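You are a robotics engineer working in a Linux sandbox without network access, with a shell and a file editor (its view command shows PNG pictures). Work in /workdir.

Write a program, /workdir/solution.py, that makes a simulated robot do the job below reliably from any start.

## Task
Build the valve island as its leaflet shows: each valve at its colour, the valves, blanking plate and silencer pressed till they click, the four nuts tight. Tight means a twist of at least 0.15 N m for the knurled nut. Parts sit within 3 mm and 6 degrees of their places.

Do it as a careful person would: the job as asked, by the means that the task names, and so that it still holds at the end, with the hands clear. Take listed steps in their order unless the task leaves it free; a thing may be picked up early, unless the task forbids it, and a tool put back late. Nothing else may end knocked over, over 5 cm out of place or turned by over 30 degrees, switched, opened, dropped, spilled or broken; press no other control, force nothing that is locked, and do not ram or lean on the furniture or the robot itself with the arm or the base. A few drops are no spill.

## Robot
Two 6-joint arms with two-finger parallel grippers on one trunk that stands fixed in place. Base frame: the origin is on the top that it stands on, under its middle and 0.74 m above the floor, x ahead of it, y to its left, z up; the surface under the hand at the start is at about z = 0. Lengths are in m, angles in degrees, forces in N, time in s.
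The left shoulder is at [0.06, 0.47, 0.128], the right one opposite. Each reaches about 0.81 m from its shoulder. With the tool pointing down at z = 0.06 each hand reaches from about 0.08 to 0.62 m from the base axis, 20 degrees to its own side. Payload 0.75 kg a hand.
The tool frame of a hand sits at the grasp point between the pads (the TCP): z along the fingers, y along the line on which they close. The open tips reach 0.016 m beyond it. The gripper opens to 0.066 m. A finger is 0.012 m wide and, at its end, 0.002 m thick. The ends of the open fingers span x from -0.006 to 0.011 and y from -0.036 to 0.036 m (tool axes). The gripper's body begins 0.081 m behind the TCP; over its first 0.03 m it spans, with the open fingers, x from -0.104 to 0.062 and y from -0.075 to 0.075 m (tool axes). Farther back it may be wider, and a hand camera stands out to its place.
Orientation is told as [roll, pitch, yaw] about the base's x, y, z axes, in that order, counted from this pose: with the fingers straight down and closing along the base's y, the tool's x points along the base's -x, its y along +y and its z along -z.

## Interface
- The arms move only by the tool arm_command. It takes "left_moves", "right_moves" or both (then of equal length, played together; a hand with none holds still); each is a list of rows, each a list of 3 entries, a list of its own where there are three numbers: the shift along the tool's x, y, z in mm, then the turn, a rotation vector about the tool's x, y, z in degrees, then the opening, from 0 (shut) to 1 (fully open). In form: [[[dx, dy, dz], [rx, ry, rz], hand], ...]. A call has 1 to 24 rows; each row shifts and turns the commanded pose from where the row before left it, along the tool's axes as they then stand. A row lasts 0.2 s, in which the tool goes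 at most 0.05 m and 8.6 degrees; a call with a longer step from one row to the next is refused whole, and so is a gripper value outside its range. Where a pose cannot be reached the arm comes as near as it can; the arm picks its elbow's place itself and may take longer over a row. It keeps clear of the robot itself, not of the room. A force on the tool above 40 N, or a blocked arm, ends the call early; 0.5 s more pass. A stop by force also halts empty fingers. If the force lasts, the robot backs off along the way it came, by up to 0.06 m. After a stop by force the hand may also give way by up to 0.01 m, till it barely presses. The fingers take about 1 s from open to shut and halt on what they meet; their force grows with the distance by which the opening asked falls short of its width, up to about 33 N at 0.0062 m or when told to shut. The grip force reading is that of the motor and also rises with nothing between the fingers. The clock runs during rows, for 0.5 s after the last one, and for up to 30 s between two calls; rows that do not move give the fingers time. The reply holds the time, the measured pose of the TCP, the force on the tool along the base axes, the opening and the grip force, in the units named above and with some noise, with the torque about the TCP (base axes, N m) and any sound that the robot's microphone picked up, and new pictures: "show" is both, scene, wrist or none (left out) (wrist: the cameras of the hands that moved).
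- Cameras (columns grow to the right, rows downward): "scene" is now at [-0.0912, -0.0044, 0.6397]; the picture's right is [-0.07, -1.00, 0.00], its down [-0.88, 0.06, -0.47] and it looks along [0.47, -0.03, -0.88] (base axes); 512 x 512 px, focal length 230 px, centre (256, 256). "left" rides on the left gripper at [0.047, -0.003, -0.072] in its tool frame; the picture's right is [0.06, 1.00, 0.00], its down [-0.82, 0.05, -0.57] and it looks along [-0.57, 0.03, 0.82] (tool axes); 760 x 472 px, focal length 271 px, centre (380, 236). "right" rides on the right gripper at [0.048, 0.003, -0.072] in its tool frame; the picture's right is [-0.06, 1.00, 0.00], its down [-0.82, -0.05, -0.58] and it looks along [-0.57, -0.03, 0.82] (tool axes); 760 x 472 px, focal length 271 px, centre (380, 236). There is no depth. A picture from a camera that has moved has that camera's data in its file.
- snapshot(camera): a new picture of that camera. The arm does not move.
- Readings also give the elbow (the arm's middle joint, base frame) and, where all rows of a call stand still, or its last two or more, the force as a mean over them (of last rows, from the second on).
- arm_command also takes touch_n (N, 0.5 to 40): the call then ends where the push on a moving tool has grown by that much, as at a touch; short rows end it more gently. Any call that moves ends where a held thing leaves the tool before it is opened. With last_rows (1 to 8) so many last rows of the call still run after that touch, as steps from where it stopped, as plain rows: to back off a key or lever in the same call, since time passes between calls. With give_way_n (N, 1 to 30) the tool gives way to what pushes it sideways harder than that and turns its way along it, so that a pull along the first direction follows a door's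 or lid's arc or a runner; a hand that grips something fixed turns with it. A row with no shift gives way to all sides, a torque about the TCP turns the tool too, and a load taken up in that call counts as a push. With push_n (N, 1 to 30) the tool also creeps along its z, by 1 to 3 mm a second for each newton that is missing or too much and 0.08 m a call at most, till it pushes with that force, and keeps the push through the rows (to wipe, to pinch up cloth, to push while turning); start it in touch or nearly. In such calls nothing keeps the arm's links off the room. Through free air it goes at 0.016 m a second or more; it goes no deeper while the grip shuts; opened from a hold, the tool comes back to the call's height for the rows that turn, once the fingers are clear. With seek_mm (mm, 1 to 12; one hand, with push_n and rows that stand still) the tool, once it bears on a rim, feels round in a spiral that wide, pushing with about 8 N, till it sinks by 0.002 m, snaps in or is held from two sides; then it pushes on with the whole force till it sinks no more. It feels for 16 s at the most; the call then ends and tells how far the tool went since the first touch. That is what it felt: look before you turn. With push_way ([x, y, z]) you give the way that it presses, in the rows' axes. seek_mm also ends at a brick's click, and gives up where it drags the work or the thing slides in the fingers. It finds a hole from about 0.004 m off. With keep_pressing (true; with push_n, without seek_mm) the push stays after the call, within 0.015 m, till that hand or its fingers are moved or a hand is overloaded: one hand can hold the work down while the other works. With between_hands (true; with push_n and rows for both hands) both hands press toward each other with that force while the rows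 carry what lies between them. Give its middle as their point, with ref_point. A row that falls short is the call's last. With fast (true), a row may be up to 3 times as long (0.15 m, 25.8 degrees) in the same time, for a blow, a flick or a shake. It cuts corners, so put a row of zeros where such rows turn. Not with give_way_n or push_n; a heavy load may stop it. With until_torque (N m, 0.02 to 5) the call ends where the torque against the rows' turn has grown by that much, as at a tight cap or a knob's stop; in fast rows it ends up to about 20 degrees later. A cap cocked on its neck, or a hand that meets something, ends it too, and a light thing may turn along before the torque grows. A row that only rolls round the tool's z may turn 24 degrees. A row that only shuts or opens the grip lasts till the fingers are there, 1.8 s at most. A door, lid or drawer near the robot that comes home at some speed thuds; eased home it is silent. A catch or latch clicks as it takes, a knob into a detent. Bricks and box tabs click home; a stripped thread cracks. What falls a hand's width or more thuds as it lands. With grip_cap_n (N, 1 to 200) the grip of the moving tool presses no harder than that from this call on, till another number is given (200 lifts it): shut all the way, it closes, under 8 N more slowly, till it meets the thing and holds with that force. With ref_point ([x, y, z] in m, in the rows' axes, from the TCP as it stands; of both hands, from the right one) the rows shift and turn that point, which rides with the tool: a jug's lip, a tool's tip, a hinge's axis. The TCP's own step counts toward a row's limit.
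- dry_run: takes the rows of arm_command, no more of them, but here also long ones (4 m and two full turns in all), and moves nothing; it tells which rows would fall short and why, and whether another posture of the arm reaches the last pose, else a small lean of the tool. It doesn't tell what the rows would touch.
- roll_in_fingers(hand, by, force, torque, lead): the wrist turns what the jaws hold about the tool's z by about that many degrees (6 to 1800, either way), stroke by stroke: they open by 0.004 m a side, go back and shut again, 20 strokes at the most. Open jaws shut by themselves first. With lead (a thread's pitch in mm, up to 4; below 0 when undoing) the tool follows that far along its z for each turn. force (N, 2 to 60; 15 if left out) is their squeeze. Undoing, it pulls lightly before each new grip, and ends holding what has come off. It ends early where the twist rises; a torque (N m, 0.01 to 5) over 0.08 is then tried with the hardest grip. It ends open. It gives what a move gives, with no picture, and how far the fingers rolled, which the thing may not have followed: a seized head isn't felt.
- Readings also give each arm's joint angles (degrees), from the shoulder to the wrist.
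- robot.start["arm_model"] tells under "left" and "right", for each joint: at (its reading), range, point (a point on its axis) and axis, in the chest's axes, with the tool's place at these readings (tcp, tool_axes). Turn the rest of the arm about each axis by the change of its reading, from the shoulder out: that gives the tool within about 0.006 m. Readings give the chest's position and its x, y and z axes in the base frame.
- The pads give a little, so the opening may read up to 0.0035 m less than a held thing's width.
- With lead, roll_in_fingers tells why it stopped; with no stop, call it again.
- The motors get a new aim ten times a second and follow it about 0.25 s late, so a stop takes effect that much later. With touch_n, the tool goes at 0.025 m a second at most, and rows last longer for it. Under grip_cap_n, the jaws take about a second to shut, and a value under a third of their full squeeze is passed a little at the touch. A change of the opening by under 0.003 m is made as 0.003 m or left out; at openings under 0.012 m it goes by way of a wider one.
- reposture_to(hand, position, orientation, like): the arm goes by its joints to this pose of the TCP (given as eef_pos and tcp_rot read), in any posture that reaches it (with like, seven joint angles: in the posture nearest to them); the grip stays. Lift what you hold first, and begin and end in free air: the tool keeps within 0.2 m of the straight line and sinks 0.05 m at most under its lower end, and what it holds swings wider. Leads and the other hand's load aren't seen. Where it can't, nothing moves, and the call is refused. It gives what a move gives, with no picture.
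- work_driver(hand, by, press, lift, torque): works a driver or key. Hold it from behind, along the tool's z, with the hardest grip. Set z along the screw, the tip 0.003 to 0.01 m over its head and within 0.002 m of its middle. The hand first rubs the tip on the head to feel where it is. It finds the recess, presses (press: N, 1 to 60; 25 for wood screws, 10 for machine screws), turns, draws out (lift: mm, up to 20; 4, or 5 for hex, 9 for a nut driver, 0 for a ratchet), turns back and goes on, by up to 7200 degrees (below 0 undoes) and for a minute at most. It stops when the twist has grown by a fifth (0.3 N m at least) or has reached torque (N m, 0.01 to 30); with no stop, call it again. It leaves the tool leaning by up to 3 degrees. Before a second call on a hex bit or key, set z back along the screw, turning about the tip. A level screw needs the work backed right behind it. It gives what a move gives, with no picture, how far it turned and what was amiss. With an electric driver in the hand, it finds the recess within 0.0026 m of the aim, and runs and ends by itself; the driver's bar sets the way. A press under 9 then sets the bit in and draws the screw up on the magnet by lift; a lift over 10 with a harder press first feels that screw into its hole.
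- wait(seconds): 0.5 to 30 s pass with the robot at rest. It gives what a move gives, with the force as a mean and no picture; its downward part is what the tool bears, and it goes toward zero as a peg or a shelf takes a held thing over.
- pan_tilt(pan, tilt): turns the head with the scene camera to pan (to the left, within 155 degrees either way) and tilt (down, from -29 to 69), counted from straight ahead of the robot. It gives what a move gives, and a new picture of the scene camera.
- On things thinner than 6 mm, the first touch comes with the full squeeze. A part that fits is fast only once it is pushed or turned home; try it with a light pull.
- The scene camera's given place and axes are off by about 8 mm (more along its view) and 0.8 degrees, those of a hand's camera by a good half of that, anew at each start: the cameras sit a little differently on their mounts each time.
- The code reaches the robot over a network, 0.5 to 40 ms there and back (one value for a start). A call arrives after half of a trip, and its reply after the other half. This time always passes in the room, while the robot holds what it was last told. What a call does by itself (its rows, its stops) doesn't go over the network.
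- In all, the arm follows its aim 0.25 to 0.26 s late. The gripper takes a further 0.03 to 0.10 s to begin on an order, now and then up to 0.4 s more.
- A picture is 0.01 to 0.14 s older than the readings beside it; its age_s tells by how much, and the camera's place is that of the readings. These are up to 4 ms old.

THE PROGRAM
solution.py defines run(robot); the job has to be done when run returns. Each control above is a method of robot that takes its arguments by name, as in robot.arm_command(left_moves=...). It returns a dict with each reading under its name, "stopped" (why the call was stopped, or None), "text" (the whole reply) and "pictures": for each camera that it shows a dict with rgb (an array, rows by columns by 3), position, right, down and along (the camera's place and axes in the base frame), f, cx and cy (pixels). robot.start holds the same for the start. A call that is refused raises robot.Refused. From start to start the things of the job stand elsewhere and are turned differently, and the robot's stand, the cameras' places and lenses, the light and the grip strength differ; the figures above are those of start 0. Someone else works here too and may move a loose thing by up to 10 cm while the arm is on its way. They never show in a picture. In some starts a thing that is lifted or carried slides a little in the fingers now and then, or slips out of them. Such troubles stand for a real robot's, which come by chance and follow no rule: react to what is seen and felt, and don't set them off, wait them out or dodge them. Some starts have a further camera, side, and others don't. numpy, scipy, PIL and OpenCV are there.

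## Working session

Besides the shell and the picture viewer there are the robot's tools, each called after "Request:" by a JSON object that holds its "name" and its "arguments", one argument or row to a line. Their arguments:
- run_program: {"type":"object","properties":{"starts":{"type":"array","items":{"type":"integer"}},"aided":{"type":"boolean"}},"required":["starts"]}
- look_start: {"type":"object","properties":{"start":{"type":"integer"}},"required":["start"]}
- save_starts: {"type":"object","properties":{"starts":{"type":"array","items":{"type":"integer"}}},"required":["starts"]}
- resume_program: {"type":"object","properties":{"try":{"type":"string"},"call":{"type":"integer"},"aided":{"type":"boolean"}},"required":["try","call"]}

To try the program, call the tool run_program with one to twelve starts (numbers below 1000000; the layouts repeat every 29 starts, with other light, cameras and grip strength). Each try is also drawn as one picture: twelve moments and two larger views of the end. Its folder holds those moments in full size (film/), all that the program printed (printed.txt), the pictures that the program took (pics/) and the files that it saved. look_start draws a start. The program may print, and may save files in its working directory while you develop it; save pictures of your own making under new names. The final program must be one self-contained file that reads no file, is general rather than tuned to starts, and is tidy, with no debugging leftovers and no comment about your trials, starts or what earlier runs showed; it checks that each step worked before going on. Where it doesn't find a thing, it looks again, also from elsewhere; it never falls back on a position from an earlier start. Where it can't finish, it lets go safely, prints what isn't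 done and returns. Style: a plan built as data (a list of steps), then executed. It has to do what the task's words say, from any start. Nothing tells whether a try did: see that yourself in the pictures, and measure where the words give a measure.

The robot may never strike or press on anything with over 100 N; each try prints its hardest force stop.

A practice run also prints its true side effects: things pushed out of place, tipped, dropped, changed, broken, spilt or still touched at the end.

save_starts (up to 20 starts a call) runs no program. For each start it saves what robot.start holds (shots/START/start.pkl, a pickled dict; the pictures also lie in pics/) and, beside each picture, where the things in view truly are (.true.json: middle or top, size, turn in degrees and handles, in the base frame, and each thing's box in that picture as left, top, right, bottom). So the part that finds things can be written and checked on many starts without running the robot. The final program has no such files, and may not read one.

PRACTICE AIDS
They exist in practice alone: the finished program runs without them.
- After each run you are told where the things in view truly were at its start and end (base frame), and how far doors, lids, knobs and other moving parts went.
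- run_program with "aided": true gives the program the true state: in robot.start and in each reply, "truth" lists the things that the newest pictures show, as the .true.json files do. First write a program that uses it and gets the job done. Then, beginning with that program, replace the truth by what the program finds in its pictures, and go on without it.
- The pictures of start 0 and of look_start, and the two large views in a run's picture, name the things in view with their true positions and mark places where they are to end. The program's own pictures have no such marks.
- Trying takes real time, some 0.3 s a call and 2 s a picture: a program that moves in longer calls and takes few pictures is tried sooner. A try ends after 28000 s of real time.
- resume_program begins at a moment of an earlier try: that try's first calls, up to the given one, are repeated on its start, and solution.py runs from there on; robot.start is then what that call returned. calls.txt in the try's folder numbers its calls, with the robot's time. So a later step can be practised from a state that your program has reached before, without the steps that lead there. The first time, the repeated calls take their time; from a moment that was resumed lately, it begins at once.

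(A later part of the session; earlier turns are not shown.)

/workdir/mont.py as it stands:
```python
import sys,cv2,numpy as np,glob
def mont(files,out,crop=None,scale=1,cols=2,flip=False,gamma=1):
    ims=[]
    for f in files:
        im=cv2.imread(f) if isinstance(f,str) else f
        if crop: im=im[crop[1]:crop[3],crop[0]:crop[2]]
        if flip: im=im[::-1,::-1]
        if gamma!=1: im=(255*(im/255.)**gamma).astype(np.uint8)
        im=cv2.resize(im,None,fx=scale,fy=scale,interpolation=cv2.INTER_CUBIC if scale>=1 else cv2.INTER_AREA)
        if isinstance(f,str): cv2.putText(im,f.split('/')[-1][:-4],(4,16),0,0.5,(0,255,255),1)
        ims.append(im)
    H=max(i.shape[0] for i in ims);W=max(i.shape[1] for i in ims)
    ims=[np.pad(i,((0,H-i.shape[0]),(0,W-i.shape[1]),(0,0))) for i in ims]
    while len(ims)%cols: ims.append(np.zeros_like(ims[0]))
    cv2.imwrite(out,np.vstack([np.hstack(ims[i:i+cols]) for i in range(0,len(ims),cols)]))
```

Request:
{"name": "resume_program", "arguments": {
  "try": "025_start23",
  "call": 53,
  "aided": true
}}

```text
start 23: the program ran to its end; ended at 230 s after 79 calls; force stops 0; side effects: vi nut is still touched; picture: runs/026_start23/film.png
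truly, at the start (base frame, m): valve manifold middle [0.204, -0.091, 0.025], turned -103.0 degrees; solenoid coil middle [0.393, -0.16, 0.014], turned 45.0 degrees; solenoid coil middle [0.29, -0.352, 0.014], turned -27.0 degrees; solenoid coil middle [0.333, -0.277, 0.014], turned 70.0 degrees; solenoid coil middle [0.054, -0.176, 0.014], turned 89.0 degrees; red valve middle [0.295, 0.29, 0.036], turned -83.0 degrees; knurled nut middle [0.344, 0.137, 0.007], turned -50.0 degrees; green valve middle [0.338, 0.044, 0.036], turned -105.0 degrees; knurled nut middle [0.377, 0.194, 0.007], turned 81.0 degrees; yellow valve middle [0.087, 0.231, 0.015], turned 129.0 degrees; knurled nut middle [0.497, 0.267, 0.007], turned 114.0 degrees; blue valve middle [0.197, 0.258, 0.015], turned -166.0 degrees; knurled nut middle [0.296, 0.403, 0.007], turned 147.0 degrees; silencer middle [0.417, -0.486, 0.009], turned 167.0 degrees; blanking plate middle [0.462, -0.318, 0.01], turned -22.0 degrees; valve island leaflet middle [0.627, -0.026, 0.133], turned -87.0 degrees
truly, at the end (base frame, m): valve manifold middle [0.204, -0.091, 0.025], turned -103.0 degrees; solenoid coil middle [0.092, 0.125, 0.014], turned 82.0 degrees; solenoid coil middle [0.29, -0.352, 0.014], turned -27.0 degrees; solenoid coil middle [0.333, -0.277, 0.014], turned 70.0 degrees; solenoid coil middle [0.054, -0.176, 0.014], turned 89.0 degrees; red valve middle [0.295, 0.29, 0.036], turned -83.0 degrees; knurled nut middle [0.344, 0.137, 0.007], turned -50.0 degrees; green valve middle [0.221, -0.036, 0.07], turned -103.0 degrees; knurled nut middle [0.377, 0.194, 0.007], turned 81.0 degrees; yellow valve middle [0.087, 0.231, 0.015], turned 129.0 degrees; knurled nut middle [0.232, -0.039,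 0.117], turned 32.0 degrees; blue valve middle [0.197, 0.258, 0.015], turned -166.0 degrees; silencer middle [0.417, -0.486, 0.009], turned 167.0 degrees; blanking plate middle [0.462, -0.318, 0.01], turned -22.0 degrees; silencer holder middle [0.38, -0.405, 0.009], turned -90.0 degrees; valve island leaflet middle [0.627, -0.026, 0.133], turned -87.0 degrees
```

```bash
cd /workdir && cat runs/026*/out.txt; tail -qn1 runs/026*/calls.txt
```

```text
move green valve [338.  48.  36.] left 0.0 30 lean 0 None
#view 0 left
   identify [338.  48.   0.] [('silencer', 0.63, np.float64(0.43)), ('green valve', 0.57, np.float64(0.64)), ('silencer', 0.56, np.float64(0.49))]
   identify [386.  48.   0.] [('holder', 0.58, np.float64(0.02)), ('holder', 0.58, np.float64(0.03)), ('coil', 0.55, np.float64(0.13))]
#view 1 left
   near 0.62 [ 0.61 -0.8  -0.39 -1.53 -0.5   0.59]
      miss [-0.4   1.   -1.01]
#view 2 left
   held 0.68 122 [-0.15  0.02 -0.53 -0.11 -0.24  0.03]
#view 3 left
   held 0.73 113 [-0.03 -0.11 -0.18 -0.04  0.03  0.02]
   island 0.87 192 [ 0.55  0.06  0.11 -0.19 -0.26  0.11]
   rel [ 0.03 -2.84 17.66  0.17  0.26 -0.39]
      miss [ 0.02  0.64 -0.72]
      miss [-0.16 -0.3   1.06]
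      miss [-0.37  0.04 -1.63]
      miss [-0.27  0.43 -0.63]
#view 4 left
   held 0.63 98 [ 0.01  0.05  0.07  0.12  0.02 -0.01]
   island 0.87 154 [ 0.01  0.04 -0.17 -0.04 -0.23 -0.  ]
   rel [-0.43 -0.35 -0.32 -0.26  0.05  0.12]
   push time_s: 143.6 ([220.8, -32.0, 73.5], [5.4, -16.8, 0.4], 29.3)
[ 0.32 -0.06  7.81  0.04 -0.25  0.12]
   push time_s: 146.1 | heard: snap ([221.5, -31.9, 66.0], [-3.6, 9.3, 32.6], 29.4)
[ 1.09  1.23  0.32  1.24 -2.05  0.  ]
relax time_s: 146.9 ([221.9, -31.7, 66.0], [1.0, -4.3, -1.6], 29.4)
time_s: 152.5
left_e
move coil [ 295. -347.   14.] right 0.0 28 lean 0 None
#view 5 right
   identify [ 295. -347.    0.] [('coil', 0.73, np.float64(0.51)), ('coil', 0.73, np.float64(0.55)), ('holder', 0.68, np.float64(0.09))]
move coil [ 399. -155.   14.] right 0.0 28 lean 0 None
#view 6 right
   identify [ 399. -155.    0.] [('coil', 0.83, np.float64(0.66)), ('coil', 0.83, np.float64(0.66)), ('holder', 0.7, np.float64(0.2))]
#view 7 right
   near 0.74 [ 0.17 -0.16  0.17 -0.32 -0.21 -0.12]
      miss [-0.24  0.76  0.48]
#view 8 right
   held 0.7 99 [-0.3  -0.26 -0.03 -0.23 -0.12 -0.08]
#view 9 right
   slid? 0.5 0.65 [ 0.14  5.53  4.78  6.37 -0.07 -0.09]
   held 0.65 64 [ 0.14  5.53  4.78  6.37 -0.07 -0.09]
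   island 0.9 287 [-0.51 -0.33  0.31  0.75 -0.25 -0.08]
   rel [-0.19  7.62 24.69  5.56  0.42  0.01]
      miss [-0.3  -0.32  0.63]
#view 10 right
   held 0.63 62 [ 0.01  0.01  0.06 -0.02 -0.02 -0.01]
   island 0.82 263 [-0.22  0.17  0.48  0.14 -0.54  0.34]
   rel [ 1.2  -1.11  0.99  0.79  0.35 -0.42]
      miss [-0.29  0.47  1.04]
      miss [0.24 0.12 1.12]
      miss [ 0.74 -0.6   1.07]
      miss [ 0.53 -0.01  0.86]
      miss [-0.26  0.79  0.7 ]
      miss [-0.54  0.1   0.75]
#view 11 right
   held 0.58 57 [ 0.    0.03  0.06  0.11 -0.03 -0.04]
   island 0.82 261 [-0.12 -0.15  0.22  0.01 -0.52 -0.02]
   rel [-0.09 -0.61  1.09  0.26  0.49 -0.12]
   push time_s: 199.6 ([231.1, -33.2, 133.6], [3.9, 11.3, 9.4], 27.0)
[-0.15 -0.52 45.15  0.46  1.27 -0.35]
relax time_s: 200.3 ([231.1, -33.1, 133.6], [0.8, 2.5, -0.3], 27.0)
move nut [499. 271.   7.] left 0.0 23 lean 0 None
#view 12 left
   identify [499. 271.   0.] [('nut', 0.7, np.float64(0.6)), ('coil', 0.4, np.float64(0.11)), ('coil', 0.39, np.float64(0.13))]
#view 13 left
   near 0.73 [ 0.08  0.85 -0.3   0.01  0.03  5.03]
      miss [ 0.2  -0.78  0.67]
#view 14 left
   held 0.7 68 [ 0.22 -1.95 -3.54 -1.4  -0.19 -6.  ]
#view 15 left
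   held 0.7 48 [-0.02  0.02 -0.36  0.56  0.06 -0.  ]
   island 0.82 274 [ 0.45  0.07  0.14 -0.06 -0.31 -0.26]
   rel [ 1.51 -2.75 16.42  0.47  0.6  -0.04]
      miss [-0.21 -0.31 -0.39]
#view 16 left
   held 0.69 46 [ 0.01 -0.05 -0.2   0.27  0.03 -0.  ]
   island 0.77 241 [ 0.21  0.58  0.08  0.27 -0.4   0.05]
   rel [ 0.23 -0.12 -0.52 -0.16  0.36 -0.03]
132 230.4 s snapshot
```

```bash
cd /workdir && ls && wc -l src/*.py dev.py && cat build.sh
```

```text
__pycache__
base.py
build.sh
closeviews.pkl
dev.py
island.py
kin.py
mont.py
pics
plot.py
refine.py
runs
shots
sight.pkl
solution.py
src
start0
t1.py
t10.py
t11.py
t12.py
t13.py
t14.py
t15.py
t16.py
t17.py
t18.py
t19.py
t2.py
t20.py
t21.py
t22.py
t23.py
t24.py
t25.py
t26.py
t27.py
t28.py
t29.py
t3.py
t30.py
t31.py
t4.py
t5.py
t6.py
t7.py
t8.py
t9.py
v
  126 src/a_geometry.py
  212 src/b_shapes.py
  286 src/c_vision.py
  186 src/d_arm.py
   82 src/e_room.py
  200 src/f_cell.py
  134 src/g_grips.py
  184 src/h_work.py
   16 src/z_log.py
  102 dev.py
 1528 total
cd /workdir; cat src/*.py > island.py
```

```bash
cd /workdir && cat src/a_geometry.py src/b_shapes.py
```

```text
"""Builds the valve island.

Lengths are in mm, forces in N, and poses are 4 x 4 matrices in the base frame. The parts are found by
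drawing their shapes and comparing the drawings with the pictures. The manifold doubles as the gauge on
which each arm's joint offsets and camera mount are measured before the work begins.
"""
import functools
import itertools
import math
from collections import namedtuple

import cv2
import numpy as np
from scipy.optimize import least_squares
from scipy.spatial.transform import Rotation

cv2.setNumThreads(1)


# ---------------------------------------------------------------- poses

X, Y, Z = np.eye(3)


def rotation(vector):
    """The matrix of a rotation vector in radians."""
    return cv2.Rodrigues(np.array(vector, float))[0]


def turn(axis, degrees):
    """The pose that turns about an axis through the origin."""
    return pose(axes=rotation(np.asarray(axis) * math.radians(degrees)))


def pose(place=(0, 0, 0), axes=np.eye(3)):
    matrix = np.eye(4)
    matrix[:3, :3], matrix[:3, 3] = axes, place
    return matrix


def inverse(matrix):
    return pose(-matrix[:3, :3].T @ matrix[:3, 3], matrix[:3, :3].T)


def apply(matrix, points):
    return np.asarray(points) @ matrix[:3, :3].T + matrix[:3, 3]


def as_pose(six):
    """The pose of a shift and a rotation vector."""
    return pose(six[:3], rotation(six[3:]))


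def as_six(matrix):
    return np.r_[matrix[:3, 3], Rotation.from_matrix(matrix[:3, :3]).as_rotvec()]


def norm(vectors):
    return np.linalg.norm(vectors, axis=-1)


def unit(vectors):
    return vectors / (norm(vectors)[..., None] + 1e-12)


def angle(a, b):
    """The angle between two directions, in degrees."""
    return math.degrees(math.acos(np.clip(unit(a) @ unit(b), -1, 1)))


def heading(direction):
    return math.degrees(math.atan2(direction[1], direction[0]))


# ---------------------------------------------------------------- the arms' kinematics

SHOULDER = {"left": np.array([60, 470, 128.0]), "right": np.array([60, -470, 128.0])}
JOINT_SIGNS = {"left": np.array([-1, 1, 1, -1, 1, -1]), "right": np.ones(6)}
UPPER_ARM, FOREARM, HAND = np.array([59.55, 0, 300]), 300.0, 200.0
TOOL_ON_FLANGE = np.array([[0, 0, 1.0], [0, 1, 0], [-1, 0, 0]])
FINGERS_DOWN = np.diag([-1.0, 1, -1])
JOINT_LIMITS = np.radians([[-165, -95, 22, -150, 12, -170], [165, 67, 170, 150, 123, 170]])


def chain(shoulder, joints):
    """The tool's pose, and a point on each joint's axis and the axis itself."""
    waist = rotation(Z * joints[0])
    upper = waist @ rotation(Y * joints[1])
    fore = upper @ rotation(Y * (joints[2] - math.pi / 2))
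    rolled = fore @ rotation(X * joints[3])
    hand = rolled @ rotation(Y * joints[4])
    elbow = shoulder + upper @ UPPER_ARM
    wrist = elbow + fore[:, 0] * FOREARM
    tool = pose(wrist + hand[:, 0] * HAND, hand @ rotation(X * joints[5]) @ TOOL_ON_FLANGE)
    points = np.array([shoulder, shoulder, elbow, wrist, wrist, wrist])
    return tool, points, np.array([Z, waist[:, 1], waist[:, 1], fore[:, 0], rolled[:, 1], hand[:, 0]])


def forward(shoulder, joints):
    return chain(shoulder, joints)[0]


def backward(shoulder, tools):
    """The joint angles, elbow up, for one pose of the tool or an array of them; nan beyond the reach."""
    wrist = tools[..., :3, 3] - HAND * tools[..., :3, 2] - shoulder
    upper, span = norm(UPPER_ARM), norm(wrist)
    span = np.where((span > 20) & (span < upper + FOREARM), span, np.nan)
    crook = math.atan2(UPPER_ARM[0], UPPER_ARM[2])
    waist = np.arctan2(wrist[..., 1], wrist[..., 0])
    lift = (np.arctan2(norm(wrist[..., :2]), wrist[..., 2]) - crook
            - np.arccos((upper ** 2 + span ** 2 - FOREARM ** 2) / (2 * upper * span)))
    elbow = math.pi + crook - np.arccos((upper ** 2 + FOREARM ** 2 - span ** 2) / (2 * upper * FOREARM))
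    pitch = lift + elbow - math.pi / 2
    ahead = np.stack([np.cos(waist) * np.cos(pitch), np.sin(waist) * np.cos(pitch), -np.sin(pitch)], -1)
    left = np.stack([-np.sin(waist), np.cos(waist), 0 * waist], -1)
    m = np.stack([ahead, left, np.cross(ahead, left)], -2) @ tools[..., :3, :3] @ TOOL_ON_FLANGE.T
    return np.stack([waist, lift, elbow, np.arctan2(m[..., 1, 0], -m[..., 2, 0]),
                     np.arccos(np.clip(m[..., 0, 0], -1, 1)), np.arctan2(m[..., 0, 1], m[..., 0, 2])], -1)


def slack(joints):
    """How far the joint that is nearest to its limit is from it, in degrees; below zero where it can't be."""
    room = np.minimum(joints - JOINT_LIMITS[0], JOINT_LIMITS[1] - joints).min(-1)
    return np.degrees(np.nan_to_num(room, nan=-1))


# ---------------------------------------------------------------- the shapes of the things

# A paint is the colour of a face that looks up and that of an upright one, which mirrors the mat.
MAT = np.array([70, 112, 90], np.float32)
PAINT = {
    "black": ((42, 40, 42), (20, 27, 24)), "hole": ((10, 12, 10), (10, 12, 10)),
    "silver": ((165, 165, 165), (70, 88, 78)), "steel": ((175, 175, 172), (140, 145, 140)),
    "grey": ((130, 130, 132), (85, 95, 90)), "collar": ((85, 85, 87), (55, 62, 58)),
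    "white": ((215, 212, 200), (150, 160, 145)), "brass": ((200, 155, 55), (100, 90, 25)),
    "orange": ((235, 110, 55), (170, 85, 40)), "red": ((210, 45, 38), (135, 35, 28)),
    "green": ((45, 150, 62), (22, 100, 35)), "yellow": ((235, 180, 45), (160, 130, 25)),
    "blue": ((35, 105, 210), (18, 72, 135)),
}
# Eight corners, the four lower ones first; a radius makes it an upright rod; exact: its edges are fitted.
Solid = namedtuple("Solid", "corners radius paint exact")
FACES = np.array([(0, 1, 2, 3), (4, 5, 6, 7), (0, 1, 5, 4), (1, 2, 6, 5), (2, 3, 7, 6), (3, 0, 4, 7)])
EDGES = [(4, 5), (5, 6), (6, 7), (7, 4), (0, 1), (1, 2), (2, 3), (3, 0), (0, 4), (1, 5), (2, 6), (3, 7)]


def prism(outline, z, paint, exact=True, radius=0):
    return Solid(np.array([(x, y, level) for level in z for x, y in outline], float), radius, paint, exact)


def box(x, y, z, paint, exact=True, radius=0):
    return prism([(x[0], y[0]), (x[1], y[0]), (x[1], y[1]), (x[0], y[1])], z, paint, exact, radius)


def rod(x, y, radius, z, paint, exact=True):
    return box((x - radius, x + radius), (y - radius, y + radius), z, paint, exact, radius)


def decal(level):
    """The heights of a print on a face."""
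    return level, level + 0.05


def hull(solid):
    """Sixteen points that span the solid."""
    if not solid.radius:
        return np.vstack([solid.corners] * 2)
    x, y, _ = solid.corners.mean(0)
    return np.array([(x + solid.radius * math.cos(a), y + solid.radius * math.sin(a), z)
                     for z in solid.corners[[0, 4], 2] for a in np.arange(8) * math.pi / 4])


class Shape:
    """Convex solids in a thing's own frame: they can be drawn, and give points along their edges."""

    def __init__(self, solids, spacing=2.0):
        self.solids, self.spacing = solids, spacing
        corners = np.array([s.corners for s in solids])
        self.low, self.high = corners.min(1), corners.max(1)
        self.centres = corners.mean(1)
        self.middle = (self.low.min(0) + self.high.max(0)) / 2
        self.size = self.high.max(0) - self.low.min(0)
        faces = corners[:, FACES]
        normals = unit(np.cross(faces[:, :, 2] - faces[:, :, 0], faces[:, :, 3] - faces[:, :, 1]))
        self.normals = normals * np.sign((normals * (faces.mean(2) - self.centres[:, None])).sum(2))[..., None]
        self.levels = (self.normals * faces.mean(2)).sum(2)
        self.radii = np.array([s.radius for s in solids], float)
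        self.paints = np.array([PAINT[s.paint] for s in solids], np.float32)
        self.bulky = self.high[:, 2] - self.low[:, 2] > 0.5
        self.hulls = np.array([hull(s) for s, bulky in zip(solids, self.bulky) if bulky])
        self.corners = self.hulls.reshape(-1, 3)
        rows = [row for index, s in enumerate(solids) if s.exact for row in self._edges_of(index, s)]
        self.edges = np.array(rows).reshape(-1, 7)

    def _edges_of(self, index, solid):
        if solid.radius:
            count = max(8, round(2 * math.pi * solid.radius / self.spacing))
            for z in (self.high[index, 2], self.low[index, 2])[:1 + int(self.bulky[index])]:
                for a in np.arange(count) * 2 * math.pi / count:
                    out = np.array([math.cos(a), math.sin(a), 0])
                    yield (*(np.r_[self.centres[index, :2], z] + solid.radius * out), -out[1], out[0], 0, index)
            return
        for i, j in EDGES[:12 if self.bulky[index] else 4]:
            a, b = solid.corners[[i, j]]
            count = int(norm(b - a) / self.spacing)
            for share in np.linspace(0, 1, count + 1)[1:-1]:
                yield (*(a + (b - a) * share), *unit(b - a), index)

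    def outline(self, eye):
        """Rows of point, tangent and solid along all edges, with the rods' outlines as seen from the eye."""
        rows = [self.edges]
        for index in np.flatnonzero((self.radii > 0) & self.bulky):
            toward, radius = (eye - self.centres[index])[:2], self.radii[index]
            if self.solids[index].exact and norm(toward) > 1.5 * radius:
                for sign in (-1, 1):
                    a = math.atan2(toward[1], toward[0]) + sign * math.acos(radius / norm(toward))
                    x, y = self.centres[index, :2] + radius * np.array([math.cos(a), math.sin(a)])
                    heights = np.arange(self.low[index, 2] + 1, self.high[index, 2] - 0.9, self.spacing)
                    rows += [[(x, y, z, 0, 0, 1, index)] for z in heights]
        return np.vstack(rows)

    def hit(self, eye, rays):
        """For each ray: how far along it the shape begins (inf if nowhere), the solid there and its normal."""
        toward = (rays @ self.normals.reshape(-1, 3).T).reshape(len(rays), -1, 6).astype(np.float32)
        toward[np.abs(toward) < 1e-9] = 1e-9
        reach = (self.levels - self.normals @ eye).astype(np.float32) / toward
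        entries = np.where(toward < 0, reach, -np.inf)
        face = entries.argmax(2)
        enter, leave = entries.max(2), np.where(toward > 0, reach, np.inf).min(2)
        round_ = np.flatnonzero(self.radii)
        if len(round_):
            offset = eye[:2] - self.centres[round_, :2]
            a, b = (rays[:, :2] ** 2).sum(1)[:, None] + 1e-12, rays[:, :2] @ offset.T
            root = b * b - a * ((offset ** 2).sum(1) - self.radii[round_] ** 2)
            half = np.sqrt(np.maximum(root, 0))
            near = np.where(root > 0, (-b - half) / a, np.inf)
            face[:, round_] = np.where(near > enter[:, round_], 6, face[:, round_])
            enter[:, round_] = np.maximum(enter[:, round_], near)
            leave[:, round_] = np.minimum(leave[:, round_], (-b + half) / a)
        enter[(enter >= leave) | (enter <= 0)] = np.inf
        solid = enter.argmin(1)
        every = np.arange(len(rays))
        depth, face = enter[every, solid], face[every, solid]
        normal = self.normals[solid, face % 6]
        wall = (face == 6) & np.isfinite(depth)
        normal[wall] = unit((eye + rays[wall] * depth[wall, None] - self.centres[solid[wall]]) * [1, 1, 0])
        return depth, solid, normal

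    def clearance(self, points):
        """How far each point is from the boxes round the solids."""
        gaps = np.maximum(self.low[self.bulky] - points[:, None], points[:, None] - self.high[self.bulky])
        return (norm(np.maximum(gaps, 0)) + np.minimum(gaps.max(2), 0)).min(1)


TOP = 34.0  # the manifold's top above the table
STATIONS = {"red": -110, "green": -62, "yellow": -14, "blue": 34, "black": 82}
PORT = np.array([132, 8, 49.5])
PIN_HEIGHT, STEM_Y, BODY_TOP, STEM_TOP, COIL_HEIGHT = 10.0, 14.0, 32.0, 72.0, 28.0
VALVES = [f"{paint} valve" for paint in ("red", "green", "yellow", "blue")]


def manifold_shape():
    solids = [box((-154.2, 154.2), (-41.5, 41.5), (0, TOP), "silver"),
              box((-165, -154), (-8, 8), (9, 25), "brass", False),
              rod(*PORT[:2], 9.4, (TOP, PORT[2]), "brass"), rod(*PORT[:2], 4.5, decal(PORT[2]), "hole", False)]
    for paint, x in STATIONS.items():
        solids += [box((x - 14, x + 14), (-41.5, -32.8), decal(TOP), paint),
                   box((x - 16, x + 16), (-49, -41.5), (11, 23), "collar", False)]
        solids += [rod(x - 4, y, 3, decal(TOP), "hole") for y in (-9, 0, 9)]
        solids += [rod(x + dx, y, 3, (TOP, TOP + PIN_HEIGHT), "steel", False) for dx, y in ((0, -20), (7, 20))]
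    return Shape(solids, 4.0)


def valve_shape(paint):
    return Shape([box((-15, 15), (-30, 30), (0, 11.6), "black"), box((-15, 15), (-30, 30), (11.6, 31.6), "silver"),
                  box((-15.1, 15.1), (-30.1, -19.5), (13, 30.5), paint, False),
                  box((-14.7, 14.7), (-29.6, -1.3), (31.6, 39.7), paint), rod(0, -16, 3.3, decal(40.3), "brass"),
                  rod(0, STEM_Y, 4.3, (31.6, 60), "steel"), rod(0, STEM_Y, 3.6, (60, STEM_TOP - 0.5), "steel")], 1.5)


def leaflet_shape(length):
    """The leaning sheet, as strips so that the boxes round them follow it."""
    strips = [box((-210, 210), (0, 2), (low, min(low + 35, length)), "white") for low in range(0, length, 35)]
    return Shape([strip._replace(corners=apply(turn(X, -27), strip.corners)) for strip in strips], 8.0)


SHAPES = {
    "manifold": manifold_shape(),
    **{kind: valve_shape(kind.split()[0]) for kind in VALVES},
    "blanking plate": Shape([box((-14.8, 14.8), (-29.9, 29.9), (0, 19.3), "black"),
                             prism([(-8.5, -12), (8.5, -12), (0.05, -25.5), (-0.05, -25.5)], decal(20), "white")], 1.5),
    "silencer": Shape([rod(0, 0, 4.5, (0, 15), "collar"), rod(0, 0, 9, (15, 22), "collar"),
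                       rod(0, 0, 9, (22, 54), "white")], 1.5),
    "coil": Shape([box((-13.9, 13.9), (-13.9, 13.9), (0, COIL_HEIGHT), "black"),
                   rod(0, 0, 4.9, decal(COIL_HEIGHT), "hole"), rod(0, 0, 4.9, decal(-0.05), "hole"),
                   box((-8.5, 8.5), (13.9, 25.8), (5, 24.3), "grey"), rod(0, 19.6, 2.5, decal(24.5), "orange")], 1.5),
    "nut": Shape([rod(0, 0, 11.4, (3, 14), "brass"), rod(0, 0, 8, (0, 3), "brass", False),
                  rod(0, 0, 3.9, decal(14), "hole"), rod(0, 0, 3.9, decal(-0.05), "hole")], 1.0),
    "holder": Shape([box((-25, 25), (-22.4, 22.4), (0, 18), "black"), rod(0, 0, 4.6, decal(18), "hole")]),
    "leaflet": leaflet_shape(297), "leaflet's foot": leaflet_shape(70),
}
FEET = [((-15, 0), 75), ((60, 470), 130), ((60, -470), 130)]  # where the robot stands on the mat
ROUND = ("nut", "silencer")
# For each kind of loose thing, the directions in its own frame that may point up: the usual ones, the others.
UPS = {
    **{kind: ([Z, X, -X], [Y, -Y, np.array([0, 35, -40])]) for kind in VALVES},
    "blanking plate": ([Z], [-Z, X, -X, Y, -Y]), "coil": ([Z], [-Z, X, -X, Y]),
    "silencer": ([Y], [-Z]), "nut": ([Z], [-Z, Y]), "holder": ([Z], []),
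}


def resting(kind, up):
    """The pose in which the thing lies on the table with that side up and its middle over the origin."""
    shape, axis = SHAPES[kind], np.cross(up, Z)
    turned = turn(unit(axis) if norm(axis) > 1e-6 else X, angle(up, Z))
    middle = apply(turned, shape.middle)
    return pose([-middle[0], -middle[1], -apply(turned, shape.corners)[:, 2].min()]) @ turned


@functools.cache
def island_shape(mounted):
    """The manifold with the parts of these steps on it."""
    parts = [solid._replace(corners=solid.corners + step.seat) for step in mounted for solid in SHAPES[step.kind].solids]
    return Shape(SHAPES["manifold"].solids + parts, 4.0)


def fingers_shape(gap):
    """The two fingers in the tool's frame: a wedge each, and its bulky root."""
    solids = []
    for s in (-1, 1):
        y = s * gap / 2
        wedge = [(18.8, y + s * 3.8, -39.4), (-20.5, y + s * 3.5, -39.4), (-20.5, y + s * 20.5, -39.4),
                 (18.8, y + s * 20.8, -39.4), (7.3, y - s * 0.6, 15.5), (-2.8, y - s * 0.6, 15.9),
                 (-2.8, y + s * 0.4, 15.9), (7.3, y + s * 0.4, 15.5)]
        solids += [Solid(np.array(wedge), 0, "black", True),
                   box((-30, 29), sorted((y + s * 2.5, y + s * 25)), (-70, -38), "black", False)]
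    return Shape(solids, 1.5)
```

```bash
cd /workdir && cat src/c_vision.py
```

```text
# ---------------------------------------------------------------- seeing

Body = namedtuple("Body", "shape pose")
Fit = namedtuple("Fit", "pose quality count sharpness")


class View:
    """A picture with its camera's pose. The fingers, if they show, hide what lies behind them."""

    def __init__(self, picture, camera, fingers=None):
        self.rgb, self.f = picture["rgb"], picture["f"]
        self.centre = np.array([picture["cx"], picture["cy"]]) - 0.5
        self.camera, self.hiding = camera, [fingers] if fingers else []

    @property
    def eye(self):
        return self.camera[:3, 3]

    def pixels(self, points):
        local = apply(inverse(self.camera), points)
        return local[..., :2] / np.maximum(local[..., 2:], 1) * self.f + self.centre

    def rays(self, pixels):
        flat = (np.asarray(pixels, float) - self.centre) / self.f
        return np.concatenate([flat, np.ones_like(flat[..., :1])], -1) @ self.camera[:3, :3].T

    def at_height(self, pixels, z):
        rays = self.rays(pixels)
        return self.eye + rays * ((z - self.eye[2]) / np.minimum(rays[..., 2:], -1e-3))

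    def shows(self, pixels, margin=2):
        return ((pixels > margin) & (pixels < np.array(self.rgb.shape[1::-1]) - 1 - margin)).all(-1)

    def cover(self, bodies, margin=0):
        """The part of the picture that the bodies take up, with a margin in pixels."""
        mask = np.zeros(self.rgb.shape[:2], np.uint8)
        for shape, where in bodies:
            for corners in apply(where, shape.hulls):
                ahead = (corners - self.eye) @ self.camera[:3, 2] > 5
                if ahead.sum() > 2:
                    outline = np.clip(self.pixels(corners[ahead]), -5000, 5000).round().astype(np.int32)
                    cv2.fillConvexPoly(mask, cv2.convexHull(outline), 1)
        return cv2.dilate(mask, np.ones((2 * margin + 1, 2 * margin + 1)))

    def covers(self, bodies, pixels, margin=0):
        return cv2.remap(self.cover(bodies, margin), pixels.astype(np.float32), None, cv2.INTER_NEAREST) > 0

    def colours(self, pixels, blur=0.0):
        image = self.rgb.astype(np.float32)
        if blur > 0.4:
            image = cv2.GaussianBlur(image, (0, 0), blur)
        return cv2.remap(image, pixels.astype(np.float32), None, cv2.INTER_CUBIC, borderMode=cv2.BORDER_REPLICATE)


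def told_camera(picture):
    axes = Rotation.from_matrix(np.array([picture["right"], picture["down"], picture["along"]]).T).as_matrix()
    return pose(np.array(picture["position"]) * 1000, axes)


def draw(bodies, eye, rays):
    """For each ray: the body that it meets first (-1 for the mat), the solid in it, and the colour there."""
    nearest = np.full(len(rays), np.inf)
    body, solid, colour = np.full(len(rays), -1), np.zeros(len(rays), int), np.tile(MAT, (len(rays), 1))
    for index, (shape, where) in enumerate(bodies):
        origin, local = apply(inverse(where), eye), rays @ where[:3, :3]
        near = np.flatnonzero(norm(np.cross(shape.middle - origin, unit(local))) < norm(shape.size) / 2)
        if len(near):
            depth, solids, normals = shape.hit(origin, local[near])
            first = depth < nearest[near]
            near, solids = near[first], solids[first]
            up = np.clip(normals[first] @ where[2, :3], 0, 1)[:, None]
            nearest[near], body[near], solid[near] = depth[first], index, solids
            colour[near] = shape.paints[solids, 0] * up + shape.paints[solids, 1] * (1 - up)
    return body, solid, colour


def contrast(rgb):
    """Brightness and two hues, each counted from the mat's."""
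    def measures(colour):
        total = colour.sum(-1) + 30
        return np.stack([np.log(total), 2.5 * (colour[..., 0] - colour[..., 1]) / total,
                         2.5 * (colour[..., 2] - colour[..., 1]) / total], -1)
    return np.clip(measures(np.maximum(rgb, 0)) - measures(MAT), -1.2, 1.2).astype(np.float32)


def mat_colour(colours):
    """The mat's colour among these: the commonest of the greenish ones."""
    share = colours[:, 1] / (colours[:, [0, 2]].mean(1) + 5)
    greenish = colours[(share > 1.08) & (share < 2.2) & (colours[:, 1] > 30)]
    return np.maximum(np.median(greenish if len(greenish) > 20 else colours, 0), 5)


def search(view, shape, poses, radius, others=(), cells=36, rim=3):
    """Slides a drawing of the shape in each pose over the table; gives (likeness, pose), the best first."""
    middle = np.mean([apply(p, shape.middle) for p in poses], 0)
    distance = norm(middle - view.eye)
    step = max(norm(shape.size) / cells, 0.7 * distance / view.f)
    corners = np.vstack([apply(p, shape.corners) for p in poses]) - view.eye
    cast = view.eye + corners * (middle[2] - view.eye[2]) / np.minimum(corners[:, 2:], -1)
    inner, slide = min(math.ceil(np.abs(cast - middle).max() / step) + rim, 2 * cells), math.ceil(radius / step)
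    ticks = np.arange(-inner - slide, inner + slide + 1) * step
    grid = middle + ticks[None, :, None] * X + ticks[:, None, None] * Y
    pixels, rays = view.pixels(grid), grid - view.eye
    zoom = step * view.f / distance
    colours = view.colours(pixels, 0.4 * zoom)
    clear = view.shows(pixels) & ~view.covers(view.hiding, pixels, 4)
    if clear.sum() < 100:
        return [(0.0, poses[0])]
    seen = contrast(colours * MAT / mat_colour(colours[clear]))
    clear &= ~view.covers(others, pixels, 1)
    seen *= clear[..., None]
    energy, results = (seen ** 2).sum(2), []
    patch = rays[slide:-slide, slide:-slide]
    for where in poses:
        body, _, colour = draw([Body(shape, where)], view.eye, patch.reshape(-1, 3))
        drawn = contrast(cv2.GaussianBlur(colour.reshape(patch.shape), (0, 0), max(0.6, 0.7 / zoom)))
        mask = cv2.dilate((body == 0).reshape(patch.shape[:2]).astype(np.float32), np.ones((2 * rim + 1,) * 2))
        own = (drawn ** 2).sum(2)
        shown = cv2.matchTemplate(clear.astype(np.float32), own, cv2.TM_CCORR)
        around = cv2.matchTemplate(energy, mask, cv2.TM_CCORR)
        spread = np.maximum(around, 0.2 * own.sum()) * (0.7 * np.maximum(shown, 0) + 0.3 * own.sum())
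        likeness = cv2.matchTemplate(seen, drawn, cv2.TM_CCORR) / np.sqrt(spread + 1e-6)
        _, best, _, (column, row) = cv2.minMaxLoc(likeness)
        results.append((best, pose([(column - slide) * step, (row - slide) * step, 0]) @ where))
    return sorted(results, key=lambda result: -result[0])


def visible_edges(view, bodies, fitted):
    """Points and tangents on the edges of the first few bodies that show, and the change of colour across them."""
    points, tangents, owners = [], [], []
    for index, (shape, where) in enumerate(bodies[:fitted]):
        rows = shape.outline(apply(inverse(where), view.eye))
        points.append(apply(where, rows[:, :3]))
        tangents.append(rows[:, 3:6] @ where[:3, :3].T)
        owners.append(np.c_[np.full(len(rows), index), rows[:, 6]])
    points, tangents, owners = np.vstack(points), np.vstack(tangents), np.vstack(owners)
    pixels = view.pixels(points)
    lengthwise = view.pixels(points + 0.1 * tangents) - pixels
    keep = view.shows(pixels, 6) & (norm(lengthwise) > 0.003 * view.f * 10 / norm(points - view.eye))
    points, tangents, owners, pixels = points[keep], tangents[keep], owners[keep], pixels[keep]
    across = crosswise(view, points, tangents)
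    rays = view.rays(np.vstack([pixels + offset * across for offset in (-1.2, 1.2, -3.5, 3.5)]))
    body, solid, colour = (a.reshape(4, len(pixels), *a.shape[1:]) for a in draw(bodies, view.eye, rays))
    own = ((body[:2] == owners[:, 0]) & (solid[:2] == owners[:, 1])).any(0)
    change = colour[1] - colour[0]
    level = (colour[0] + colour[1]).mean(1) / 2 + 25
    lone = (norm(colour[2] - colour[0]) + norm(colour[3] - colour[1])) < 0.8 * norm(change)
    keep = own & lone & (body < fitted).all(0) & (norm(change) > 0.3 * level)
    return points[keep], tangents[keep], change[keep]


def fit(view, bodies, looseness, others=(), axes=np.eye(3), ranges=(8, 5, 3, 2)):
    """Moves the bodies as one till their edges lie on the picture's.

    looseness: how far they may be off along and about the axes, in mm and degrees.
    The result holds the first body's pose, the share of edge points that were found, their number, and
    the matrix that weighs an error of that pose in its own frame.
    """
    frame = pose(apply(bodies[0].pose, bodies[0].shape.middle), axes)
    prior = np.diag(1 / np.r_[looseness[:3], np.radians(looseness[3:])] ** 2)
    six, motion = np.zeros(6), np.eye(4)
    for reach in ranges:
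        moved = [Body(shape, motion @ where) for shape, where in bodies]
        points, tangents, change = visible_edges(view, moved + list(others) + view.hiding, len(bodies))
        if len(points) < 12:
            return Fit(bodies[0].pose, 0.0, 0, np.zeros((6, 6)))
        pixels, across = view.pixels(points), crosswise(view, points, tangents)
        offsets, strength = nearest_edges(view, pixels, across, change, reach)
        targets, points = pixels + offsets[:, None] * across, apply(inverse(motion), points)

        def misses(values):
            now = apply(frame @ as_pose(values) @ inverse(frame), points)
            return ((view.pixels(now) - targets) * across).sum(1)

        for width in np.array([1.0, 0.5, 0.25, 0.2]) * reach:
            miss = misses(six)
            slopes = np.array([(misses(six + nudge) - miss) * 1e4 for nudge in np.eye(6) * 1e-4]).T
            weights = strength / (1 + (miss / width) ** 2) ** 2
            normal = slopes.T @ (slopes * weights[:, None])
            six = six - np.linalg.solve(normal + prior, slopes.T @ (weights * miss) + prior @ six)
        motion = frame @ as_pose(six) @ inverse(frame)
    found = (np.abs(misses(six)) < 1.0) & (strength > 0.25)
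    result = motion @ bodies[0].pose
    carry = np.array([as_six(inverse(frame) @ result @ as_pose(nudge) @ inverse(result) @ frame) * 1e4
                      for nudge in np.eye(6) * 1e-4]).T
    return Fit(result, found.mean(), int(found.sum()), carry.T @ normal @ carry)


def sweep(view, body, others, frame, shifts, axis, turns):
    """The body's pose, after one of these shifts and turns in the frame, whose edges lie best on the picture's."""
    points, tangents, change = (a[::2] for a in visible_edges(view, [body, *others, *view.hiding], 1))
    if len(points) < 6:
        return body.pose
    across = 1.5 * crosswise(view, points, tangents)
    turned = np.array([frame @ turn(axis, degrees) @ inverse(frame) for degrees in turns])
    shifts = np.asarray(shifts) @ frame[:3, :3].T
    pixels = view.pixels(np.array([apply(motion, points) for motion in turned])[:, None] + shifts[:, None])
    before, after = (view.colours((pixels + side * across).reshape(-1, len(points), 2), 1.2) for side in (-1, 1))
    rise = after - before
    clarity = np.minimum(norm(rise) / ((before + after).mean(2) / 2 + 25), 0.5) * ((rise * change).sum(2) > 0)
    best_turn, best_shift = divmod(clarity.sum(1).argmax(), len(shifts))
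    return pose(shifts[best_shift]) @ turned[best_turn] @ body.pose


def crosswise(view, points, tangents):
    """The directions in the picture that cross these edges."""
    return unit(view.pixels(points + 0.1 * tangents) - view.pixels(points)) @ np.array([[0, 1], [-1, 0]])


def nearest_edges(view, pixels, across, change, reach):
    """How far across from each pixel the picture changes colour in the way expected, and how clearly."""
    steps = np.arange(-reach - 1.5, reach + 1.6, 0.5)
    colours = view.colours(pixels[:, None] + steps[None, :, None] * across[:, None], 0.7 if reach < 6 else 1.0)
    rise = colours[:, 4:] - colours[:, :-4]
    level = (colours[:, 4:] + colours[:, :-4]).mean(2) / 2 + 25
    size = norm(rise) * ((rise * unit(change)[:, None]).sum(2) > 0)
    offsets = steps[3:-3]
    peak = (size[:, 1:-1] >= size[:, :-2]) & (size[:, 1:-1] > size[:, 2:])
    clarity = np.minimum(size / level, 0.5)[:, 1:-1] * 2 * peak
    best = (clarity * np.exp(-0.5 * (offsets / (0.7 * reach)) ** 2)).argmax(1)
    every = np.arange(len(pixels))
    before, top, after = size[every, best], size[every, best + 1], size[every, best + 2]
    fine = np.clip(0.25 * (after - before) / np.maximum(2 * top - before - after, 1e-3), -0.25, 0.25)
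    return offsets[best] + fine, clarity[every, best]


def patches(view, known, reach):
    """Places on the mat, within reach of the camera, where it shows something other than the known bodies."""
    grid = np.stack([*np.meshgrid(np.arange(-40, 640, 2.0), np.arange(-660, 660, 2.0)), np.full((660, 340), 10.0)], -1)
    pixels = view.pixels(grid)
    usable = (view.shows(pixels) & (norm(grid - view.eye) < reach) & ((grid - view.eye) @ view.camera[:3, 2] > 10)
              & ~view.covers(list(known) + view.hiding, pixels, round(8 * view.f / view.eye[2])))
    for foot, radius in FEET:
        usable &= norm(grid[..., :2] - foot) > radius
    if usable.sum() < 500:
        return []
    colours = np.clip(view.colours(pixels, 0.7), 0, 255)
    mat = mat_colour(colours[usable])
    green = opened(usable & (norm(contrast(colours * MAT / mat)[..., 1:]) < 0.17), 9)
    if not green.any():
        return []
    usable &= cv2.fillConvexPoly(np.zeros_like(green), cv2.convexHull(cv2.findNonZero(green)), 1) > 0
    filled = np.where(usable[..., None], colours, mat)
    around = cv2.medianBlur(filled.astype(np.uint8), 75) + np.float32(1)
    odd = usable & (norm(contrast(filled * MAT / around) * [0.45, 1, 1]) > 0.24)
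    odd = opened(cv2.morphologyEx(odd.astype(np.uint8), cv2.MORPH_CLOSE, np.ones((5, 5))), 5)
    count, labels, stats, _ = cv2.connectedComponentsWithStats(odd)
    depth = cv2.distanceTransform(odd, cv2.DIST_L2, 3)
    return [grid.reshape(-1, 3)[(depth * (labels == label)).argmax()] * [1, 1, 0]
            for label in sorted(range(1, count), key=lambda label: -stats[label, 4]) if stats[label, 4] > 50]


def opened(mask, width):
    """The mask without what is narrower than that."""
    return cv2.morphologyEx(mask.astype(np.uint8), cv2.MORPH_OPEN, np.ones((width, width)))


def visibility(view, body, others):
    """The share of the body that the picture shows."""
    corners = body.shape.corners
    points = apply(body.pose, corners + 0.1 * (np.repeat(body.shape.hulls.mean(1), 16, 0) - corners))
    first = draw([body, *others, *view.hiding], view.eye, points - view.eye)[0]
    return np.mean(view.shows(view.pixels(points)) & ((points - view.eye) @ view.camera[:3, 2] > 10) & (first == 0))


Match = namedtuple("Match", "likeness kind pose")


def recognise(view, place, kinds, others, unusual=False, radius=32):
    """The kinds and resting poses that are most like what the picture shows near the place, the best first."""
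    rough = []
    for kind in kinds:
        for up in UPS[kind][0] + UPS[kind][1] * unusual:
            yaws = [0] if kind in ROUND and abs(up[2]) == 1 else range(0, 360, 30)
            poses = [pose(place) @ turn(Z, yaw) @ resting(kind, up) for yaw in yaws]
            rough += [Match(likeness, kind, where)
                      for likeness, where in search(view, SHAPES[kind], poses, radius, others, cells=22)[:2]]
    fine = []
    for _, kind, where in sorted(rough, key=lambda match: -match.likeness)[:5]:
        about = pose(apply(where, SHAPES[kind].middle))
        poses = [about @ turn(Z, yaw) @ inverse(about) @ where for yaw in range(-15, 16, 5)]
        likeness, where = search(view, SHAPES[kind], poses, 8, others, cells=44, rim=5)[0]
        fine.append(Match(likeness, kind, where))
    return sorted(fine, key=lambda match: -match.likeness)
```

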